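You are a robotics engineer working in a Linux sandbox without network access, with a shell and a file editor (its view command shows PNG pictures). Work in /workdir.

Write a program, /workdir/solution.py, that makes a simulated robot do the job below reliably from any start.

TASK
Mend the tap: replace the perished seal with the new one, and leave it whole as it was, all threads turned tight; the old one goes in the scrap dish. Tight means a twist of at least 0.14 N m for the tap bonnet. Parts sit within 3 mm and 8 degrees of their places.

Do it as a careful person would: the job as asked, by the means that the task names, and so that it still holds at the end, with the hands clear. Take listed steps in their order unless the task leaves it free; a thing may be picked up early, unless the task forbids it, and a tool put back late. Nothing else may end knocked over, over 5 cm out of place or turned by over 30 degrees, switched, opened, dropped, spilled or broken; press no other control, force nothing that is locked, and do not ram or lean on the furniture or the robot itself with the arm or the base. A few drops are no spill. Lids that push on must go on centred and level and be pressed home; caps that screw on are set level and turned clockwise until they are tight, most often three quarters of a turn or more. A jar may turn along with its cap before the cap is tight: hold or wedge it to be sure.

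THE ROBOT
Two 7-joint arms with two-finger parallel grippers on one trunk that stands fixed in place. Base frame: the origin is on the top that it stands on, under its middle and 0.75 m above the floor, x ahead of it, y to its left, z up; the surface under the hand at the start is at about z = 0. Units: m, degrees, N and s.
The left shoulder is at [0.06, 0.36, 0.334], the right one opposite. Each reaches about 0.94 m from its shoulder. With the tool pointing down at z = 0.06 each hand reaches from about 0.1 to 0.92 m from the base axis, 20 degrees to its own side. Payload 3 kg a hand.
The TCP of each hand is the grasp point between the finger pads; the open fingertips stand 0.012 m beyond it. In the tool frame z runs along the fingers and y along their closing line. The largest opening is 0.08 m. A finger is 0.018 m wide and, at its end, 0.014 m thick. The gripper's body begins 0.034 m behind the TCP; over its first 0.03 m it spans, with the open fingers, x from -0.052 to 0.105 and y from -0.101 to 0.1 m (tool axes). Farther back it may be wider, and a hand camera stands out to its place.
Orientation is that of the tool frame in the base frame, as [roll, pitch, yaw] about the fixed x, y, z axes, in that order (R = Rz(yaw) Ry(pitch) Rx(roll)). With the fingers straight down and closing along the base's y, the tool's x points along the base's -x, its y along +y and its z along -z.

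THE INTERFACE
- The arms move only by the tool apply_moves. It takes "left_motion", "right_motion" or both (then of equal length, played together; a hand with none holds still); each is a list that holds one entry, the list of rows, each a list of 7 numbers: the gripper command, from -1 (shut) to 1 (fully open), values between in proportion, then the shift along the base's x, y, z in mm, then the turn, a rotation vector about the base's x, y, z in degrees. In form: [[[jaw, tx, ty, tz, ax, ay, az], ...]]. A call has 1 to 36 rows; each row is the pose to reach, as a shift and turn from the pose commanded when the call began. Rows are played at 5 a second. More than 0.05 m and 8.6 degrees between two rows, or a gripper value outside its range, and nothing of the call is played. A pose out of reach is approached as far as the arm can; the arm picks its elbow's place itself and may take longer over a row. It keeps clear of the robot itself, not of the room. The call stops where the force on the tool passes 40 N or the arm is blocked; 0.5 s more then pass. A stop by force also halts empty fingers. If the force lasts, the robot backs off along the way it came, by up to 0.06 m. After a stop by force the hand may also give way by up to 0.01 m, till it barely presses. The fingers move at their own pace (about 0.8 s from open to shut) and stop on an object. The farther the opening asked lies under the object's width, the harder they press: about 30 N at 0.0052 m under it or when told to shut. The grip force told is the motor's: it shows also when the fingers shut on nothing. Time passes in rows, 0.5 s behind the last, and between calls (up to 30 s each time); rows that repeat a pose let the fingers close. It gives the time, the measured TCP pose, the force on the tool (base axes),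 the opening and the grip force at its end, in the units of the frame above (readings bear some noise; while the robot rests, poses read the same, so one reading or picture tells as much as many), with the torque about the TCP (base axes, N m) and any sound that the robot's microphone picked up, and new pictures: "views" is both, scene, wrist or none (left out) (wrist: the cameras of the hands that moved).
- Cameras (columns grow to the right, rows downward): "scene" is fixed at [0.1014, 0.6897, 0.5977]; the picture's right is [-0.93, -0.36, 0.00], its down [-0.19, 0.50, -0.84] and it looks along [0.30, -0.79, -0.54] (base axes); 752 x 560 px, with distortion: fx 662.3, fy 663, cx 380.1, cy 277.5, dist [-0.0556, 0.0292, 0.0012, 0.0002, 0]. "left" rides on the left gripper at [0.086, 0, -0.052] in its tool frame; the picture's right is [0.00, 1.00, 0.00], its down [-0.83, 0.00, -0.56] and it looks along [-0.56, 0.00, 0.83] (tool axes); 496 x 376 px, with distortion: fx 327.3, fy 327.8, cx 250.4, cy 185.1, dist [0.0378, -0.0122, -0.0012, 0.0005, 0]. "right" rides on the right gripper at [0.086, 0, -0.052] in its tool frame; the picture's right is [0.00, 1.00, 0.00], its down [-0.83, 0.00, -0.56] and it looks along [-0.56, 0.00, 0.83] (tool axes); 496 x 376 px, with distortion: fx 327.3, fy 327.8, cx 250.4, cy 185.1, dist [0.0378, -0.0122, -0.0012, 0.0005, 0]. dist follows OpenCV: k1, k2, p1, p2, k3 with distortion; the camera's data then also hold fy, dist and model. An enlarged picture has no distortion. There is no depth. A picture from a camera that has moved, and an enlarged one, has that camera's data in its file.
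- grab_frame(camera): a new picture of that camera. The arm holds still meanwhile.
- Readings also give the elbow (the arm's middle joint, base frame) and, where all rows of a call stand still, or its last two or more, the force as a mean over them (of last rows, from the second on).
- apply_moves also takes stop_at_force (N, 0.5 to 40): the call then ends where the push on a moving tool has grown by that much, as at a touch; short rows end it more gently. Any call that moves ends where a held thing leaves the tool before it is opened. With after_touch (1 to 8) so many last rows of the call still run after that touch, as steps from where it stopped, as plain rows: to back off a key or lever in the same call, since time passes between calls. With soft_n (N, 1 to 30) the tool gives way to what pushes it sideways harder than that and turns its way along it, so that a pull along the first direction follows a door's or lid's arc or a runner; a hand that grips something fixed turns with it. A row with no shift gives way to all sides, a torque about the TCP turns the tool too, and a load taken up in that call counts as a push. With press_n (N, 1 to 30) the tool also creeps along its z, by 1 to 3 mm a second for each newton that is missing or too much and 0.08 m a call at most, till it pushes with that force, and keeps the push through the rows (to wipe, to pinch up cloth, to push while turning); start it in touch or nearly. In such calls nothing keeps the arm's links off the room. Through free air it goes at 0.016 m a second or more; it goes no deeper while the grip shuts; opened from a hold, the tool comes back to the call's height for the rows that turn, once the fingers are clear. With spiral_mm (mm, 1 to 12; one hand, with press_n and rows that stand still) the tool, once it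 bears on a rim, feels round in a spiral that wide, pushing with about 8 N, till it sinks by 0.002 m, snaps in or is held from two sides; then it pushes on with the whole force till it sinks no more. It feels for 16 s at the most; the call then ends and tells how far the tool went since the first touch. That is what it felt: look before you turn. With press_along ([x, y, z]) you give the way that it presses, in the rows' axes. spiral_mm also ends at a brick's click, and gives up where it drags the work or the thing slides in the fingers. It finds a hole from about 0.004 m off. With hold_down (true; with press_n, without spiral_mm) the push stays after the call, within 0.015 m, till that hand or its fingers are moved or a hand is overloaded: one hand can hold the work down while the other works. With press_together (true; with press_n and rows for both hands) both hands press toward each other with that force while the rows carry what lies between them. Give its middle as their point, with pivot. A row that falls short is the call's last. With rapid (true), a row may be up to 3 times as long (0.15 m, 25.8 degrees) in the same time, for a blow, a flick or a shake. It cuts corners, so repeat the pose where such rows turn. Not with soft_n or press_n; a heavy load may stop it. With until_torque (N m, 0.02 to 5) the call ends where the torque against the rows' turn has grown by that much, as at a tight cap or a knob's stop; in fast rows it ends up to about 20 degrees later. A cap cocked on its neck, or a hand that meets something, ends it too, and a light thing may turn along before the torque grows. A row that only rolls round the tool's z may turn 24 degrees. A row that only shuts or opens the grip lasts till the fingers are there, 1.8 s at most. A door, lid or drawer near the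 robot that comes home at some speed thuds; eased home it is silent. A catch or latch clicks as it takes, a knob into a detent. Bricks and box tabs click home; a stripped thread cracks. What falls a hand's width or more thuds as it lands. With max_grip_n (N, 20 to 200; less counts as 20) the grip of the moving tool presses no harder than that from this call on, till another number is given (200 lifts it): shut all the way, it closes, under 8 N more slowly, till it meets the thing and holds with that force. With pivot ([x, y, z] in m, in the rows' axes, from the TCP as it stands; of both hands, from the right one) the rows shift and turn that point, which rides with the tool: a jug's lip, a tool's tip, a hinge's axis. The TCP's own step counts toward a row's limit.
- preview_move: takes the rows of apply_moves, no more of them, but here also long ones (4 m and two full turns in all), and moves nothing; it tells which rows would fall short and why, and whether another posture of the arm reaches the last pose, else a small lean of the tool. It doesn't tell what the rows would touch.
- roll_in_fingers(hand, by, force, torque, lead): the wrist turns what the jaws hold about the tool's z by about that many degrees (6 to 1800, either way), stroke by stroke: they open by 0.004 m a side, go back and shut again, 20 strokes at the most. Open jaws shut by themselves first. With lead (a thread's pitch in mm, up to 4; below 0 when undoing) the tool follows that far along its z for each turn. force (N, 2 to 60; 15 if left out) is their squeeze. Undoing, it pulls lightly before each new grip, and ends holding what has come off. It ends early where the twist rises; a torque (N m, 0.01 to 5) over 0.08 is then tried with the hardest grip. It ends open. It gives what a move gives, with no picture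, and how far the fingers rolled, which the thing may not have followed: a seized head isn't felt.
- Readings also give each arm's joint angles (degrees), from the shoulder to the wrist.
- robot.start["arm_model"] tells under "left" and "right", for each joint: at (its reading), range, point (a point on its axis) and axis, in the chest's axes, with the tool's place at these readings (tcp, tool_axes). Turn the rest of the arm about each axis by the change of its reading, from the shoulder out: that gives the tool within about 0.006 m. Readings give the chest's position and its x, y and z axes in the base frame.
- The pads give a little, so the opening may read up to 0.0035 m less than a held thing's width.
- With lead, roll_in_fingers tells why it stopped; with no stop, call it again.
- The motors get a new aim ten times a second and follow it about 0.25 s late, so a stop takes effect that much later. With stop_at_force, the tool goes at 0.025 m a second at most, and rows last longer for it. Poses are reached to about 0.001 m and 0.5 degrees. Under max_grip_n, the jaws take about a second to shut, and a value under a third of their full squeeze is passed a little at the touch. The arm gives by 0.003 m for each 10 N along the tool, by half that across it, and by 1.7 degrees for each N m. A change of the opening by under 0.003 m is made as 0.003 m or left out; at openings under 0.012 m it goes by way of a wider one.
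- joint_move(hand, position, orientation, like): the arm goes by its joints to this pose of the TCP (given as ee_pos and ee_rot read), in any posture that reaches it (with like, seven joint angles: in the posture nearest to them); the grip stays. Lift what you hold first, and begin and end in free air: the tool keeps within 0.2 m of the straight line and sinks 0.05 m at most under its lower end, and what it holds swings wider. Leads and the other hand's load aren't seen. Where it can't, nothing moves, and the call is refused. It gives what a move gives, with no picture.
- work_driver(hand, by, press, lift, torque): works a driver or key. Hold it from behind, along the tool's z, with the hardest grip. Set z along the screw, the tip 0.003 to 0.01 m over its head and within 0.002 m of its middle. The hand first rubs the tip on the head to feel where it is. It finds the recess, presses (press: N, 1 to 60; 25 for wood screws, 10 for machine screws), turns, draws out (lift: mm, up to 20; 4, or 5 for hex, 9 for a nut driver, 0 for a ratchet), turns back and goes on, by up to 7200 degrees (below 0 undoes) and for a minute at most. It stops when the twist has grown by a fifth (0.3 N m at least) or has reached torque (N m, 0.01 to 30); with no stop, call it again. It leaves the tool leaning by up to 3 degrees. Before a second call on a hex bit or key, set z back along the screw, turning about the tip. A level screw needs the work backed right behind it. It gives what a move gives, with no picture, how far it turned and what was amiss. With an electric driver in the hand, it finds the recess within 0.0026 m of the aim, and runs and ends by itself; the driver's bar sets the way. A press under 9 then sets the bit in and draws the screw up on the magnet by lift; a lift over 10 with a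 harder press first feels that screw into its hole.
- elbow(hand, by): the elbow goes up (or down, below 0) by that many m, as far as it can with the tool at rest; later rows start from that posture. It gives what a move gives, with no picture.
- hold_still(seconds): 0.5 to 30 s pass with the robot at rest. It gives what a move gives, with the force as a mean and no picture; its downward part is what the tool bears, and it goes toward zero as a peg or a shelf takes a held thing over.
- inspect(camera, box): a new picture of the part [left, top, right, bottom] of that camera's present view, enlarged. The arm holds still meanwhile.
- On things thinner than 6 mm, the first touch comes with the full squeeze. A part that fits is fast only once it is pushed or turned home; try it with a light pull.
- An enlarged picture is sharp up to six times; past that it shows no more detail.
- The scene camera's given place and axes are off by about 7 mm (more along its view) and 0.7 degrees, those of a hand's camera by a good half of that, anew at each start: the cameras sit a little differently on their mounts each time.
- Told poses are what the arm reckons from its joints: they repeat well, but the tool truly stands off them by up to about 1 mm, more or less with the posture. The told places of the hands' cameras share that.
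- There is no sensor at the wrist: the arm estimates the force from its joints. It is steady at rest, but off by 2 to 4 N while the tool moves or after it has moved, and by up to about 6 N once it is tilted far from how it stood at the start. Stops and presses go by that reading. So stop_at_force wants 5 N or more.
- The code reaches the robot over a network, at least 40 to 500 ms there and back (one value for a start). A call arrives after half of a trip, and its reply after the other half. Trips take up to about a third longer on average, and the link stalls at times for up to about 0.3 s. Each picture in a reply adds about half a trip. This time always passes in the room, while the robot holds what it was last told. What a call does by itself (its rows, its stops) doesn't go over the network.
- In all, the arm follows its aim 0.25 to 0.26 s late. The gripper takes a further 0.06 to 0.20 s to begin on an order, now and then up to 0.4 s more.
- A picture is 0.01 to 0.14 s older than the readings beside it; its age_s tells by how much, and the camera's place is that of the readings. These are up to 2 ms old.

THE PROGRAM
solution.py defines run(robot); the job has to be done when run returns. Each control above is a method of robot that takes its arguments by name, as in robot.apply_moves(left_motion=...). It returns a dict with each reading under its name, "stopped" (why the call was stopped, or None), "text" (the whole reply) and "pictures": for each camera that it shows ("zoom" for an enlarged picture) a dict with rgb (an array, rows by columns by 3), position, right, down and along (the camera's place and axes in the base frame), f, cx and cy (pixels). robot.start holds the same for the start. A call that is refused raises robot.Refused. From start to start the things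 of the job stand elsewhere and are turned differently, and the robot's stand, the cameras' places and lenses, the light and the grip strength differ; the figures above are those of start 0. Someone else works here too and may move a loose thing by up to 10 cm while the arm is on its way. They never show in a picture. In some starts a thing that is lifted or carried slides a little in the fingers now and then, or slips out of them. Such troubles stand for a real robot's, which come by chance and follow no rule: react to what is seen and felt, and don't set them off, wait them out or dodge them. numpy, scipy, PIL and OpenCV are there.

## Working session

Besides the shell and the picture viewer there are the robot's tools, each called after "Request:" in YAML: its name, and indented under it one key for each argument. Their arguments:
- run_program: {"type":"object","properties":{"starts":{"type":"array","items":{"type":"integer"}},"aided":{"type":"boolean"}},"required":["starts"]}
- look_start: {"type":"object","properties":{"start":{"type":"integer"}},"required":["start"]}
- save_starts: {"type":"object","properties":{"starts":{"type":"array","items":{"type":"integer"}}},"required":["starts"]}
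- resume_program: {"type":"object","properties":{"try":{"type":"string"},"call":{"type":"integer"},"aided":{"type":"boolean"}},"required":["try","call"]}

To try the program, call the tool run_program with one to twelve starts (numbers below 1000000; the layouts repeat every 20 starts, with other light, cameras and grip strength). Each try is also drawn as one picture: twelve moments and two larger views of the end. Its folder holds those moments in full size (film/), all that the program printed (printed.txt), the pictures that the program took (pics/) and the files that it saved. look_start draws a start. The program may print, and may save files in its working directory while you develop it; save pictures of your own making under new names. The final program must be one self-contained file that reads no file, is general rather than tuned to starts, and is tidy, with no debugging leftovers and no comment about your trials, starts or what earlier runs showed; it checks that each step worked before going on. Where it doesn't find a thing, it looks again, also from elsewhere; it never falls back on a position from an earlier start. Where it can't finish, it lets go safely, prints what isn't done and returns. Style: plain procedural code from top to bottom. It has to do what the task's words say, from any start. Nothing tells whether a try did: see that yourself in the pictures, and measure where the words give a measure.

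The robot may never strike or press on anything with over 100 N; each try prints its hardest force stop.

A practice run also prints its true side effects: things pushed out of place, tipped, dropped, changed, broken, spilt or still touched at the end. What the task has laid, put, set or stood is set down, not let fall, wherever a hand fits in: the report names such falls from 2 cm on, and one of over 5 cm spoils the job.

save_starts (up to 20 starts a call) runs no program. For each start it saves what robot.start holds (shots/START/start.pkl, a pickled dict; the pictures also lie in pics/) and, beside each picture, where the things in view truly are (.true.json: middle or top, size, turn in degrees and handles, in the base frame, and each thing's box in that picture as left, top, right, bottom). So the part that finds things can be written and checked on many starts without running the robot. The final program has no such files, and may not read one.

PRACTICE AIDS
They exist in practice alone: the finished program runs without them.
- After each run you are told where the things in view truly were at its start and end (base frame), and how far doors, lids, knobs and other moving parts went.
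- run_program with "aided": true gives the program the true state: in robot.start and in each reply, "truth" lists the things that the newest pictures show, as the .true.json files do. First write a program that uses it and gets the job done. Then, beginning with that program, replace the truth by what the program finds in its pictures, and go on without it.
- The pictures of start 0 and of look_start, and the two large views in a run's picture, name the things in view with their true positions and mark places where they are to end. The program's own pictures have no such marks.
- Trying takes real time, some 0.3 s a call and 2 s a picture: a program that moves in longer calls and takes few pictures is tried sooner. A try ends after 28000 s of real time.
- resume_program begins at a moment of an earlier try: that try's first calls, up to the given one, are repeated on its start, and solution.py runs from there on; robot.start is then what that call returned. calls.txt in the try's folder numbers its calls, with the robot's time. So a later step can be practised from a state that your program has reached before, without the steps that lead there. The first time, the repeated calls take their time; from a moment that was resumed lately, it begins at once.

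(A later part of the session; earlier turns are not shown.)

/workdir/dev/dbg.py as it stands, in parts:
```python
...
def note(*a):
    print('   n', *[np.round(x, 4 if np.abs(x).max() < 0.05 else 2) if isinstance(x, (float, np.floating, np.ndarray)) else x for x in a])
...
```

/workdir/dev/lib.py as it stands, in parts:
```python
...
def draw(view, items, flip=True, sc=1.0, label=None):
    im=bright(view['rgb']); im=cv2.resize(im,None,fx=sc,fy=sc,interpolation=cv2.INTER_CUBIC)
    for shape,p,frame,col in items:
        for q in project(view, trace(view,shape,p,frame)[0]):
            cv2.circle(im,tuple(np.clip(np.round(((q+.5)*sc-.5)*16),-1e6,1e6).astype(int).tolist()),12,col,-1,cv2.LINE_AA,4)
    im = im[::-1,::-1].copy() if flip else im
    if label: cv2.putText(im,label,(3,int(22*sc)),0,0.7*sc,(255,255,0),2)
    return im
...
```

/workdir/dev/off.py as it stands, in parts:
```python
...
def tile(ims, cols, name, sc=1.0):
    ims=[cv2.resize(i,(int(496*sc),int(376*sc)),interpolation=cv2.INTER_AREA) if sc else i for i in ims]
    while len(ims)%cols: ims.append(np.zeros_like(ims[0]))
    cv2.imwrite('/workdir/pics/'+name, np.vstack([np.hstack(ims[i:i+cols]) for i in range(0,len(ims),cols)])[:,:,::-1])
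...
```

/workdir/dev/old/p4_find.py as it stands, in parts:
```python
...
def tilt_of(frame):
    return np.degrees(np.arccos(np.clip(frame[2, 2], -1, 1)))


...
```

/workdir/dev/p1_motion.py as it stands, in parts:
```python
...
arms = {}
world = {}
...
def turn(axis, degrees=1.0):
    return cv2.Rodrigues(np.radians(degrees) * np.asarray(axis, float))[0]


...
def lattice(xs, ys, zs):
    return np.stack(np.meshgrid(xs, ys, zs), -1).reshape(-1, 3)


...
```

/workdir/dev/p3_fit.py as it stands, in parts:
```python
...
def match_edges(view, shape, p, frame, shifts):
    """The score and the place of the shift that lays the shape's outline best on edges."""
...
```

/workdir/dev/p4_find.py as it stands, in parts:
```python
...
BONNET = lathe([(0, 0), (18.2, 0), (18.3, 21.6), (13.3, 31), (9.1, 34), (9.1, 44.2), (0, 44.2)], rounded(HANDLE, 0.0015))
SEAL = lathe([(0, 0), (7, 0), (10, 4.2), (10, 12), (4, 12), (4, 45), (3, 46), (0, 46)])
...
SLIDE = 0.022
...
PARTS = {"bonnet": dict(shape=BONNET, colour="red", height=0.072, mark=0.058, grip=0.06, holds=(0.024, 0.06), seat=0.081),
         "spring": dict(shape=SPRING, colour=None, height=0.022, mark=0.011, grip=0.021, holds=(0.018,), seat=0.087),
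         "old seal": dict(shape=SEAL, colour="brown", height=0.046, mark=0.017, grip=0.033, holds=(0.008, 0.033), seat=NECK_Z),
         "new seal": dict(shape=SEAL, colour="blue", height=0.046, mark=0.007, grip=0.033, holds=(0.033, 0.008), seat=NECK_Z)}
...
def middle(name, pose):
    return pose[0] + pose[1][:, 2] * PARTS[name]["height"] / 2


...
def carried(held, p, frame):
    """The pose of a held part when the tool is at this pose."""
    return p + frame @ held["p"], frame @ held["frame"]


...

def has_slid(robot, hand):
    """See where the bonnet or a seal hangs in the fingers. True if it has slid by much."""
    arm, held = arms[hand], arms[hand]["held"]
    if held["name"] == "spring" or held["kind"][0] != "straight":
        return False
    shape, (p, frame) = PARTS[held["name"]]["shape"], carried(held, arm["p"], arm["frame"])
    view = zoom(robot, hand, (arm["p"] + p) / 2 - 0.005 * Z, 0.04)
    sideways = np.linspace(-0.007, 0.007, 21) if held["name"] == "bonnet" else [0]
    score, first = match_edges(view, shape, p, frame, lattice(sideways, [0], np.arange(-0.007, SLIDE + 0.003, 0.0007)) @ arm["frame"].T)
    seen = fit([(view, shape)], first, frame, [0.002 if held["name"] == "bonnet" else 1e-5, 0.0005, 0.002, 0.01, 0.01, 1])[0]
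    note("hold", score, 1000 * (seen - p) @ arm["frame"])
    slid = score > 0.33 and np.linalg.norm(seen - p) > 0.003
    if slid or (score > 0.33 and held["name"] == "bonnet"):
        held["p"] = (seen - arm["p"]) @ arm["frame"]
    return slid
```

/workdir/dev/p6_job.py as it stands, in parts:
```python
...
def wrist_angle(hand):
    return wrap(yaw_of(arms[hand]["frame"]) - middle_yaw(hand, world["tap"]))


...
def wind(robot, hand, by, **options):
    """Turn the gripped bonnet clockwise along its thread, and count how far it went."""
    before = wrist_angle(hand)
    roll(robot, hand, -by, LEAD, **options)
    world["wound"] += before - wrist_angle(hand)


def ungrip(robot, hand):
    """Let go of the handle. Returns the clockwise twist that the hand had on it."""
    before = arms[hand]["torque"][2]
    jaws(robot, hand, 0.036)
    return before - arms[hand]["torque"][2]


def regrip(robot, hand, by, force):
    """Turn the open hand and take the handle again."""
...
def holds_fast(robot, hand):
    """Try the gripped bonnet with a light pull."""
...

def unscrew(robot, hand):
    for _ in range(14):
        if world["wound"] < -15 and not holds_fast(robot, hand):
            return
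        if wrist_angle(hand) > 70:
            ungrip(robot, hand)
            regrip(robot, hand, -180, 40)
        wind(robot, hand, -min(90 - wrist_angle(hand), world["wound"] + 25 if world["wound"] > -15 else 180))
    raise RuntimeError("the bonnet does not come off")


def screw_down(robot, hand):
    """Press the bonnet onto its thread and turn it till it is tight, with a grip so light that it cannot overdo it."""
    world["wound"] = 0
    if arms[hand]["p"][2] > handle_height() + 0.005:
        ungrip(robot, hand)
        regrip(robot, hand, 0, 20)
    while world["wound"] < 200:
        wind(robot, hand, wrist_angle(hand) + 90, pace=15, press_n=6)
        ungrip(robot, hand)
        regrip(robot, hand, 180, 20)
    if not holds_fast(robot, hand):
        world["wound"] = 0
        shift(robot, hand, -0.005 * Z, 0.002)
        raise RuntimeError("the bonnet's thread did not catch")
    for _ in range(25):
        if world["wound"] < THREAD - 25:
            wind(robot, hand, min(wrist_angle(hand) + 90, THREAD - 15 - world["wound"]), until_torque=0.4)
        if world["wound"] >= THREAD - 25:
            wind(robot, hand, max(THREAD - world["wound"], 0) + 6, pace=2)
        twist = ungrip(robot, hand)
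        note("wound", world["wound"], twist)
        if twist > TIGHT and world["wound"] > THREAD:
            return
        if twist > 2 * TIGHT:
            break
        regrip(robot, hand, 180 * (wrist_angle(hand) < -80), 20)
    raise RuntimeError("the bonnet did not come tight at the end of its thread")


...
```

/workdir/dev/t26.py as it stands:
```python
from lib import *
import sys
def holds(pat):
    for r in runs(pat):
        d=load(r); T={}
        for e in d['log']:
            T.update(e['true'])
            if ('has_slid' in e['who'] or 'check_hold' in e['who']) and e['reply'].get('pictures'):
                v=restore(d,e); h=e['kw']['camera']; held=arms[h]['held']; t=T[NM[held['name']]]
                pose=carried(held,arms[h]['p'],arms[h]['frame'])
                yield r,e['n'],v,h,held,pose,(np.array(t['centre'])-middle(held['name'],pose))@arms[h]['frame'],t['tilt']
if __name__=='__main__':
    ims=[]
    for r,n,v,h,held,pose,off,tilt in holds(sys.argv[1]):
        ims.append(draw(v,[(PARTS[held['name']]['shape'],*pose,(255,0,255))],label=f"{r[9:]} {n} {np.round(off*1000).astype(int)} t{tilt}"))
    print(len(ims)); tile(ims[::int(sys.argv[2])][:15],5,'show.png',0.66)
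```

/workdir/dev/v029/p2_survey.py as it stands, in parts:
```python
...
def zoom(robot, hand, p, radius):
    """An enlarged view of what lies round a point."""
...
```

```bash
cd /workdir/dev; export OMP_NUM_THREADS=1 OPENBLAS_NUM_THREADS=1; python - <<'E'
def sub(f,a,b):
    s=open(f).read(); assert s.count(a)==1,(f,a,s.count(a)); open(f,'w').write(s.replace(a,b))
s=open('p4_find.py').read(); a=s.index('def has_slid')
s=s[:a]+'''def find_hold(view, held):
    """The score and the pose of a part that hangs in the fingers, where it may have slid down or swung about their tips."""
    (tcp, tool), shape, flat = view["tool"], PARTS[held["name"]]["shape"], held["name"] == "bonnet"
    p, frame = carried(held, tcp, tool)
    tips, low = tcp + 0.01 * tool[:, 2], PARTS[held["name"]]["grip"] - held["p"][2]
    shifts = lattice(np.linspace(-0.004, 0.004, 11) if flat else [0], [0], low + np.arange(-0.005, SLIDE + 0.003, 0.0008))
    found = []
    for angle in range(-45, 46, 5):
        swing = turn(tool[:, 1], angle)
        score, first = match_edges(view, shape, tips + swing @ (p - tips), swing @ frame, shifts @ (swing @ tool).T)
        found.append((score - 0.03 * bool(angle), angle, first, swing @ frame))
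    score, angle, p, frame = max(found, key=lambda option: option[0])
    return score, fit([(view, shape)], p, frame, [0.002 if flat else 1e-5, 0.0005, 0.002, 0.01, 3 if angle else 0.01, 1], axes=tool)[:2]


def has_slid(robot, hand):
    """See how the bonnet or a seal hangs in the fingers. True if that has changed by much."""
    arm, held = arms[hand], arms[hand]["held"]
    if held["name"] == "spring" or held["kind"][0] != "straight":
        return False
    foot = carried(held, arm["p"], arm["frame"])[0]
    score, (p, frame) = find_hold(zoom(robot, hand, (arm["p"] + foot) / 2 - 0.007 * Z, 0.042), held)
    note("hold", score, 1000 * (p - foot) @ arm["frame"], tilt_of(frame))
    slid = score > 0.3 and np.linalg.norm(p - foot) > 0.003
    if slid or (score > 0.3 and held["name"] == "bonnet"):
        held["p"] = (p - arm["p"]) @ arm["frame"]
    if slid and tilt_of(frame) > 3:
        held.update(frame=arm["frame"].T @ frame, kind=("slanting", tilt_of(frame)))
    return slid
'''
open('p4_find.py','w').write(s)
s=open('p6_job.py').read(); a=s.index('def unscrew'); b=s.index('def screw_down')
s=s[:a]+'''def unscrew(robot, hand):
    """Turn the gripped bonnet till it lifts. A thread that has only just caught must be turned in a little before it comes off."""
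    for _ in range(16):
        if world["wound"] < -15:
            if not holds_fast(robot, hand):
                return
            wind(robot, hand, 40, until_torque=0.4)
            world["wound"] = 120
        if wrist_angle(hand) > 70:
            ungrip(robot, hand)
            regrip(robot, hand, -180, 40)
        wind(robot, hand, -min(90 - wrist_angle(hand), world["wound"] + 25), until_torque=0.45)
        if arms[hand]["opening"] > 0.012:
            break
    raise RuntimeError("the bonnet does not come off")


'''+s[b:]
open('p6_job.py','w').write(s)
E
cat > t27.py <<'E'
from t26 import *
ims=[]; good=[]
for pat in sys.argv[1:]:
  for r,n,v,h,held,pose,off,tilt in holds(pat):
    t=time.time(); sc,(p,f)=find_hold(v,held); name=held['name']
    err=(middle(name,(p,f))-middle(name,pose))@arms[h]['frame']-off
    if np.abs(err).max()>0.0016 or abs(tilt_of(f)-tilt)>2.5 or tilt>3 or name!='bonnet' or sc<.35: print(r,n,name,'%.2f'%sc,'true',np.round(off*1000),tilt,'err',np.round(err*1000,1),round(tilt_of(f)))
    else: good.append([sc,*err*1000])
    if name!='bonnet': ims.append(draw(v,[(PARTS[name]['shape'],p,f,(255,0,255))],label=f"{r[9:]} {n}"))
print(len(good),np.mean(good,0),np.std(good,0),time.time()-t); tile(ims[1:4],3,'show.png',1)
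E
python t27.py "033_*" "030_*"
```

```text
033_start2 213 bonnet 0.34 true [ 5.  1. 23.] 14 err [-10.7  -0.8  -0.1] 0
033_start2 215 bonnet 0.32 true [11.  1.  0.] 14 err [-12.9  -0.6   1.8] 0
033_start2 217 bonnet 0.34 true [16.  1. -4.] 14 err [-13.7  -0.6   2.5] 0
033_start2 220 bonnet 0.32 true [15.  1. -2.] 13 err [-12.9  -0.7   1.1] 0
033_start2 222 bonnet 0.32 true [17.  1. -5.] 13 err [-4.2 -1.1 -0.9] 15
033_start2 225 bonnet 0.26 true [ 23.   1. -21.] 14 err [-1.4 -0.6 -0.6] 33
033_start2 270 old seal 0.46 true [ 1. -0. 20.] 1 err [-1.  -0.1  0.2] 0
033_start2 272 old seal 0.39 true [ 1. -0. -0.] 0 err [-1.   0.1  0.3] 0
033_start2 307 new seal 0.35 true [ 0.  0. 20.] 0 err [-0.5 -0.3  0.6] 0
033_start2 309 new seal 0.36 true [ 1. -0.  0.] 0 err [-0.7  0.3 -0.1] 0
033_start8 116 bonnet 0.32 true [ 6. -2. 21.] 9 err [-11.7   1.7   2.9] 0
033_start8 118 bonnet 0.33 true [14. -2. -5.] 9 err [-15.    2.    5.3] 0
033_start8 120 bonnet 0.28 true [ 18.  -1. -19.] 9 err [-9.   1.4  6.2] 10
033_start8 123 bonnet 0.29 true [ 18.  -1. -19.] 9 err [-9.3  1.   6.1] 10
033_start8 126 bonnet 0.28 true [ 18.  -1. -19.] 9 err [-9.4  0.7  5.8] 9
033_start8 130 bonnet 0.30 true [ 18.  -1. -19.] 9 err [-8.8  0.9  6. ] 9
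033_start8 133 bonnet 0.34 true [ 17.   0. -15.] 9 err [-7.8  0.1  2.2] 4
033_start8 171 old seal 0.46 true [-0. -0. 20.] 0 err [ 0.3  0.1 -1. ] 0
033_start8 173 old seal 0.38 true [1. 0. 1.] 0 err [-0.6 -0.4 -0.6] 0
033_start8 192 new seal 0.37 true [ 0.  1. 19.] 0 err [-0.1 -0.7 -0.2] 0
033_start8 194 new seal 0.34 true [ 0. -0.  1.] 0 err [-0.3  0.5 -0.6] 0
033_start8 536 bonnet 0.53 true [-2. -0. -1.] 4 err [-1.  -0.   0.6] 4
033_start8 540 bonnet 0.54 true [ 1.  0. -3.] 7 err [-0.3 -0.1  0. ] 7
033_start8 544 bonnet 0.41 true [ 1.  1. -4.] 10 err [-0.9 -0.3  0.2] 9
033_start8 548 bonnet 0.41 true [ 5. -0. -1.] 11 err [-5.8 -0.2  1. ] 0
033_start8 552 bonnet 0.47 true [ 1.  0. -1.] 19 err [-5.  -0.1  0.2] 11
30 [ 0.5232 -0.3115  0.3181  0.2302] [0.043  0.5548 0.3602 0.4427] 0.19561481475830078
```

View /workdir/pics/show.png

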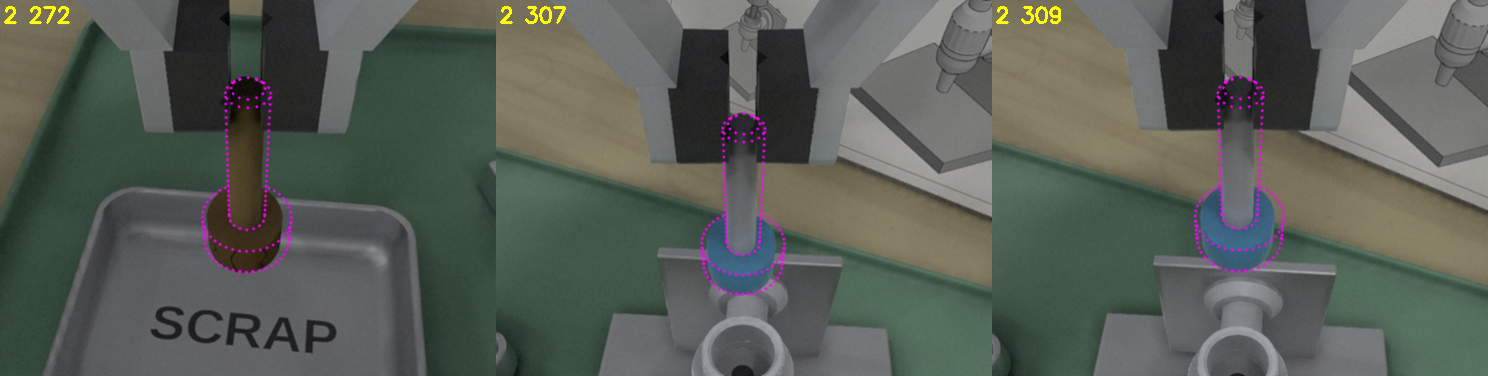

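```bash
cd /workdir/dev; export OMP_NUM_THREADS=1 OPENBLAS_NUM_THREADS=1; python - <<'E'
s=open('p4_find.py').read(); a=s.index('def find_hold'); b=s.index('def has_slid')
s=s[:a]+'''def find_hold(view, held):
    """The score and the pose of a part that hangs in the fingers. It may have slid down; the bonnet may also have
    swung about the fingertips, and a seal is squeezed narrower."""
    (tcp, tool), part = view["tool"], PARTS[held["name"]]
    p, frame = tcp + tool @ (0, held["p"][1], part["grip"]), tool @ held["frame"]
    tips, drops = tcp + 0.01 * tool[:, 2], np.arange(-0.005, SLIDE + 0.005, 0.0008)
    if held["name"] != "bonnet":
        score, p = match_edges(view, SEAL, p, tool @ np.diag([1, 0.85, 1]) @ held["frame"], drops[:, None] * tool[:, 2])
        return score, (p, frame)
    found = []
    for angle in range(-45, 46, 5):
        swing = turn(tool[:, 1], angle)
        shifts = lattice(np.linspace(-0.007, 0.007, 19), [0], drops) @ (swing @ tool).T
        score, first = match_edges(view, BONNET, tips + swing @ (p - tips), swing @ frame, shifts)
        found.append((score - 0.03 * bool(angle), angle, first, swing @ frame))
    score, angle, p, frame = max(found, key=lambda option: option[0])
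    return score, fit([(view, BONNET)], p, frame, [0.002, 0.0005, 0.002, 0.01, 3 if angle else 0.01, 1], axes=tool)[:2]


'''+s[b:]
open('p4_find.py','w').write(s)
E
sed -i "s/if name!='bonnet': ims/if tilt>3: ims/; s/ims\[1:4\]/[ims[0],ims[6],ims[-1]]/" t27.py; python t27.py "033_*" "030_*" "026_*"
```

```text
033_start2 213 bonnet 0.34 true [ 5.  1. 23.] 14 err [-11.4  -0.8   0.4] 0
033_start2 215 bonnet 0.36 true [11.  1.  0.] 14 err [ 3.7 -0.7 -0.1] 0
033_start2 217 bonnet 0.37 true [16.  1. -4.] 14 err [ 2.9 -0.4  2.5] 0
033_start2 220 bonnet 0.37 true [15.  1. -2.] 13 err [ 2.2 -0.5  0.9] 0
033_start2 222 bonnet 0.36 true [17.  1. -5.] 13 err [ 0.5 -1.1 -0.3] 0
033_start2 225 bonnet 0.34 true [ 23.   1. -21.] 14 err [ 2.7 -0.3  0.1] 0
033_start2 270 old seal 0.63 true [ 1. -0. 20.] 1 err [-1.   0.1 -0. ] 0
033_start2 272 old seal 0.57 true [ 1. -0. -0.] 0 err [-1.   0.1  0.1] 0
033_start2 307 new seal 0.47 true [ 0.  0. 20.] 0 err [-0.5 -0.2  1. ] 0
033_start2 309 new seal 0.52 true [ 1. -0.  0.] 0 err [-0.7  0.5  0.3] 0
033_start8 116 bonnet 0.35 true [ 6. -2. 21.] 9 err [-14.5   1.7   5.1] 0
033_start8 118 bonnet 0.39 true [14. -2. -5.] 9 err [-2.1  1.9  4.3] 6
033_start8 120 bonnet 0.39 true [ 18.  -1. -19.] 9 err [-3.   1.4  4.8] 7
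033_start8 123 bonnet 0.42 true [ 18.  -1. -19.] 9 err [-3.2  1.   4. ] 5
033_start8 126 bonnet 0.40 true [ 18.  -1. -19.] 9 err [-2.5  0.8  3.7] 7
033_start8 130 bonnet 0.43 true [ 18.  -1. -19.] 9 err [-1.7  0.9  3.5] 6
033_start8 133 bonnet 0.49 true [ 17.   0. -15.] 9 err [-0.6  0.3  0.4] 9
033_start8 171 old seal 0.62 true [-0. -0. 20.] 0 err [ 0.3  0.5 -0.2] 0
033_start8 173 old seal 0.58 true [1. 0. 1.] 0 err [-0.7 -0.3 -0.7] 0
033_start8 192 new seal 0.54 true [ 0.  1. 19.] 0 err [-0.1 -0.5 -0.3] 0
033_start8 194 new seal 0.56 true [ 0. -0.  1.] 0 err [-0.3  0.  -0.8] 0
033_start8 229 bonnet 0.43 true [-0. -1. 22.] 2 err [-3.7  0.3  4.9] 0
033_start8 233 bonnet 0.46 true [ 5. -1. -5.] 2 err [-3.3  0.7  3.5] 0
033_start8 536 bonnet 0.53 true [-2. -0. -1.] 4 err [-1.  -0.   0.6] 4
033_start8 540 bonnet 0.54 true [ 1.  0. -3.] 7 err [-0.4 -0.1  0.1] 7
033_start8 544 bonnet 0.50 true [ 1.  1. -4.] 10 err [-0.4 -0.2  0.5] 10
033_start8 548 bonnet 0.56 true [ 5. -0. -1.] 11 err [ 0.2 -0.   0.4] 11
033_start8 552 bonnet 0.53 true [ 1.  0. -1.] 19 err [-0.3  0.1 -0.1] 18
35 [ 0.5145 -0.1574  0.2182  0.0287] [0.0349 0.5348 0.4215 0.5179] 0.3189733028411865
```

View /workdir/pics/show.png

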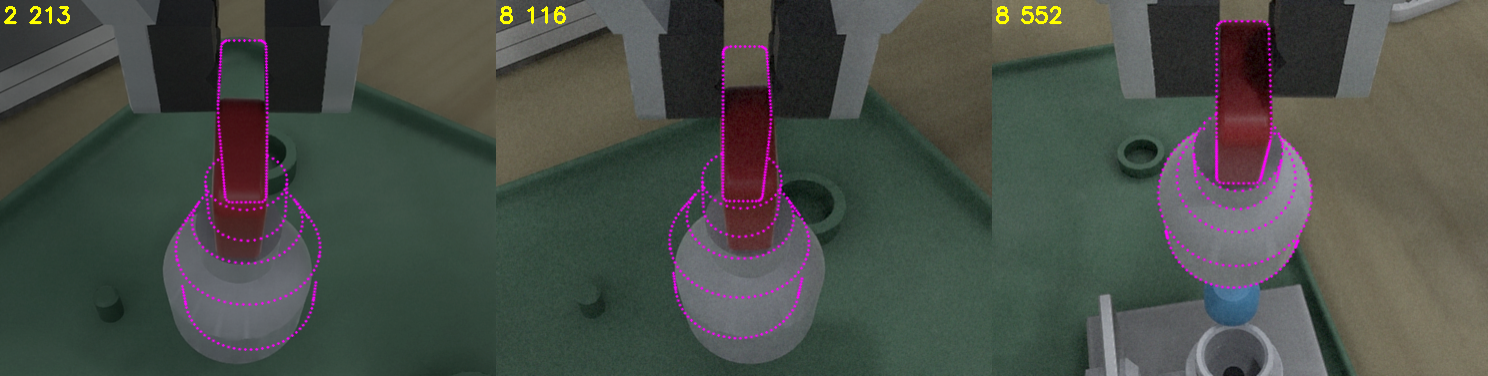

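```bash
cd /workdir; ls dev; wc -l dev/p*.py; cat build.sh; cat final.py; cat dev/p1_motion.py
```

```text
base.py
clean_029.py
dbg.py
e1.py
e10.py
e11.py
e12.py
e13.py
e2.py
e3.py
e4.py
e5.py
e6.py
e7.py
e8.py
e9.py
fault.py
fault2.py
fault3.py
lib.py
mkspring.py
mont.py
off.py
old
p1_motion.py
p2_survey.py
p3_fit.py
p4_find.py
p5_plan.py
p6_job.py
show.py
slides.py
smoke.py
sum.sh
t10.py
t11.py
t12.py
t13.py
t14.py
t15.py
t16.py
t17.py
t18.py
t19.py
t2.py
t20.py
t21.py
t22.py
t23.py
t24.py
t25.py
t26.py
t27.py
t3.py
t4.py
t5.py
t6.py
t7.py
t8.py
t9.py
t_show.py
t_survey.py
tr.py
v029
  192 dev/p1_motion.py
   83 dev/p2_survey.py
  239 dev/p3_fit.py
  232 dev/p4_find.py
  251 dev/p5_plan.py
  396 dev/p6_job.py
 1393 total
cd /workdir && cat dev/p[1-6]_*.py dev/dbg.py $1 > solution.py && python -m py_compile solution.py
"""Join the parts into solution.py without the development notes."""
import glob, re, ast, builtins
s = ''.join(open(f).read() for f in sorted(glob.glob('/workdir/dev/p[1-6]_*.py')))
s = ''.join(l for l in s.splitlines(True) if not re.match(r'\s*(note\(|chosen = )', l))
open('/workdir/solution.py', 'w').write(s)
tree = ast.parse(s)
loads = {n.id for n in ast.walk(tree) if isinstance(n, ast.Name) and isinstance(n.ctx, ast.Load)}
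stores = {n.id for n in ast.walk(tree) if isinstance(n, ast.Name) and isinstance(n.ctx, ast.Store)} | {n.name for n in ast.walk(tree) if isinstance(n, (ast.FunctionDef, ast.ExceptHandler))} | {n.arg for n in ast.walk(tree) if isinstance(n, ast.arg)} | {(n.asname or n.name) for n in ast.walk(tree) if isinstance(n, ast.alias)}
print('unused', stores - loads - {'run', '_', None}, 'undefined', loads - stores - set(dir(builtins)), 'lines', s.count('\n'), 'longest', max(map(len, s.splitlines())))
for f in tree.body:
    if isinstance(f, ast.FunctionDef):
        L = {n.id for n in ast.walk(f) if isinstance(n, ast.Name) and isinstance(n.ctx, ast.Load)}
        S = {n.id for n in ast.walk(f) if isinstance(n, ast.Name) and isinstance(n.ctx, ast.Store)} | {n.arg for n in ast.walk(f) if isinstance(n, ast.arg)}
        if S - L - {'_'}: print(f.name, 'unused', S - L - {'_'})
from itertools import product

import cv2
import numpy as np
from scipy.spatial import cKDTree
from scipy.spatial.transform import Rotation

HANDS = ("left", "right")
SIDE = {"left": 1, "right": -1}
OTHER = {"left": "right", "right": "left"}
X, Y, Z = np.eye(3)

arms = {}
world = {}


# ---------------------------------------------------------------- geometry

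def unit(v):
    return v / max(np.linalg.norm(v), 1e-12)


def turn(axis, degrees=1.0):
    return cv2.Rodrigues(np.radians(degrees) * np.asarray(axis, float))[0]


def turn_between(a, b):
    """The rotation vector (degrees, base axes) that takes frame a to frame b."""
    return Rotation.from_matrix(b @ a.T).as_rotvec(degrees=True)


def wrap(angle, period=360):
    return (angle + period / 2) % period - period / 2


def heading(v):
    return np.degrees(np.arctan2(v[1], v[0]))


def downward(yaw, lean=0.0):
    """A tool frame with the fingers down; a positive lean raises the camera's side."""
    return turn(Z, yaw) @ turn(Y, lean) @ np.diag([-1.0, 1.0, -1.0])


def yaw_of(frame):
    return heading(frame[:, 1]) - 90


def at_height(p, z):
    return np.array([p[0], p[1], z])


def tilt_of(frame):
    return np.degrees(np.arccos(np.clip(frame[2, 2], -1, 1)))


def apart(a, b):
    return np.linalg.norm((a - b)[..., :2], axis=-1)


def lattice(xs, ys, zs):
    return np.stack(np.meshgrid(xs, ys, zs), -1).reshape(-1, 3)


def ring(radius, heights, count=24):
    """Points round the z axis at one height or at several."""
    angles, zs = (a.ravel() for a in np.meshgrid(np.arange(count) * 2 * np.pi / count, heights))
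    return np.column_stack([radius * np.cos(angles), radius * np.sin(angles), zs])


# ---------------------------------------------------------------- the arms

def chain(hand, joints):
    """The tool's place and frame, and each joint's point and axis, at these joint angles."""
    model = arms[hand]["model"]
    frame, origin, points, axes = np.eye(3), world["chest"], [], []
    for axis, point, angle in zip(model["axis"], model["point"], joints - model["at"]):
        points.append(origin + frame @ point)
        axes.append(frame @ axis)
        frame = frame @ turn(axis, angle)
        origin = points[-1] - frame @ point
    return origin + frame @ model["tcp"], frame @ model["tool_axes"].T, np.array(points), np.array(axes)


def middle_yaw(hand, p):
    """The tool's yaw over p with the last joint in the middle of its range."""
    model = arms[hand]["model"]
    return heading(p - model["point"][0]) + SIDE[hand] * model["range"][6].mean()


def posture(hand, p, frame):
    """Elbow-up joint angles for a tool pose, and how far they are from a limit, a stretched arm or a flip of the wrist."""
    model = arms[hand]["model"]
    low, high = model["range"].T
    middle = (low + high) / 2
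    joints = np.array([-SIDE[hand] * heading(p - model["point"][0]), 15, 0, 130, 0, 40,
                       middle[6] + SIDE[hand] * wrap(yaw_of(frame) - middle_yaw(hand, p))])
    freedom = np.array([1, 1, 0.3, 1, 1, 1, 1])
    for _ in range(30):
        tcp, tool, points, axes = chain(hand, joints)
        error = np.r_[p - tcp, 0.3 * np.radians(turn_between(tool, frame))]
        if np.linalg.norm(error) < 0.001:
            joints[6] = middle[6] + wrap(joints[6] - middle[6])
            return joints, min(*(joints - low), *(high - joints), joints[3] - 30, 90 - abs(joints[4]))
        jacobian = np.vstack([np.cross(axes, tcp - points).T, 0.3 * axes.T]) * freedom
        step = np.degrees(freedom * (jacobian.T @ np.linalg.solve(jacobian @ jacobian.T + 2e-4 * np.eye(6), error)))
        joints = joints + step * min(1, 20 / np.abs(step).max())
    return joints, -90.0


def take_in(reply):
    """Keep the readings of a reply."""
    for hand in HANDS:
        arms[hand].update(p=np.array(reply[hand + "_ee_pos"]),
                          frame=Rotation.from_euler("xyz", reply[hand + "_ee_rot"], degrees=True).as_matrix(),
                          force=np.array(reply[hand + "_ft_force"]), torque=np.array(reply[hand + "_wrist_torque"]),
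                          opening=reply[hand + "_opening"], joints=np.array(reply[hand + "_joint angles"]))
    return reply


def track(arm, p, frame, touched, stopped):
    """Rows count from the commanded pose, which is not told: follow it from the last row and from the readings."""
    if touched:
        start, way = arm["aim"][0], unit(p - arm["aim"][0])
        p = start + way * (way @ (arm["p"] - start))
    elif stopped:
        p, frame = arm["p"], arm["frame"]
    elif arm["gap"] or arm["held"]:
        off, twist = arm["p"] - p, turn_between(frame, arm["frame"])
        p = p + off - unit(off) * min(0.75 * np.linalg.norm(off), 0.0006)
        frame = turn(twist - unit(twist) * min(0.75 * np.linalg.norm(twist), 0.5)) @ frame
    arm["aim"] = p, frame


def play(robot, hand, poses, **options):
    """Take a hand through poses. True if a touch or a twist that the options watch for stopped it."""
    arm = arms[hand]
    for first in range(0, len(poses), 36):
        (p0, frame0), part = arm["aim"], poses[first:first + 36]
        rows = [[arm["gap"] / 0.04 - 1, *(1000 * (p - p0)).tolist(), *turn_between(frame0, frame).tolist()] for p, frame in part]
        reply = take_in(robot.apply_moves(**{hand + "_motion": [rows]}, **options))
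        stopped, short = reply["stopped"] or "", "out of reach" in reply["text"]
        track(arm, *part[-1], "row's line" in reply["text"], stopped or short or "spiral_mm" in options)
        if arm["held"] and ("left the tool" in stopped or arm["opening"] < 0.003):
            name, arm["held"] = arm["held"]["name"], None
            world["last"][name] = arm["p"]
            raise RuntimeError(f"the {name} slipped out of the fingers")
        if short or (stopped and not options.keys() & {"stop_at_force", "until_torque", "soft_n", "spiral_mm"}):
            raise RuntimeError(f"the {hand} hand did not get through")
        if stopped:
            return True
    return False


def line(hand, start, end, step):
    """Poses from start to end, eased at both ends, turning the way that the last joint allows."""
    (p0, frame0), (p1, frame1) = start, end
    yaw0, yaw1 = (middle_yaw(hand, p) + wrap(yaw_of(frame) - middle_yaw(hand, p)) for p, frame in (start, end))
    lean = turn_between(turn(Z, -yaw0) @ frame0, turn(Z, -yaw1) @ frame1)
    count = int(1.3 * max(np.linalg.norm(p1 - p0) / step, (abs(yaw1 - yaw0) + np.linalg.norm(lean)) / 8.4)) + 1
    shares = np.arange(1, count + 1) / count
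    shares -= 0.3 * np.sin(2 * np.pi * shares) / (2 * np.pi)
    return [(p0 + s * (p1 - p0), turn(Z, yaw0 + s * (yaw1 - yaw0)) @ turn(lean, s) @ turn(Z, -yaw0) @ frame0)
            for s in shares]


def go(robot, hand, p, frame, step=0.012, **options):
    return play(robot, hand, line(hand, arms[hand]["aim"], (p, frame), step), **options)


def shift(robot, hand, by, step=0.012, **options):
    p, frame = arms[hand]["aim"]
    return go(robot, hand, p + by, frame, step, **options)


def jaws(robot, hand, gap, **options):
    arms[hand]["gap"] = float(min(gap, 0.08))
    play(robot, hand, [arms[hand]["aim"]] * (5 if gap == 0 else 2), **options)


def begin(robot):
    world.clear()
    unseen = 9 * X, np.eye(3)
    world.update(chest=np.array(robot.start["chest position"]), tray=unseen, plate=unseen, dish=unseen, tap=unseen[0],
                 fence=np.zeros((0, 3)), bumps=np.zeros((0, 3)), parts={}, seated=set(), last={}, misses=[], balked=[],
                 wall=9.0, surveys=0, hand="left", trying=("left", *unseen))
    for hand in HANDS:
        arms[hand] = {"gap": 0.08, "held": None, "mount": (np.array([0.086, 0, -0.052]), turn(Y, -34.2) @ turn(Z, 90)),
                      "model": {key: np.array(value) for key, value in robot.start["arm_model"][hand].items()}}
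    take_in(robot.start)
    for arm in arms.values():
        arm["aim"] = arm["p"], arm["frame"]
```

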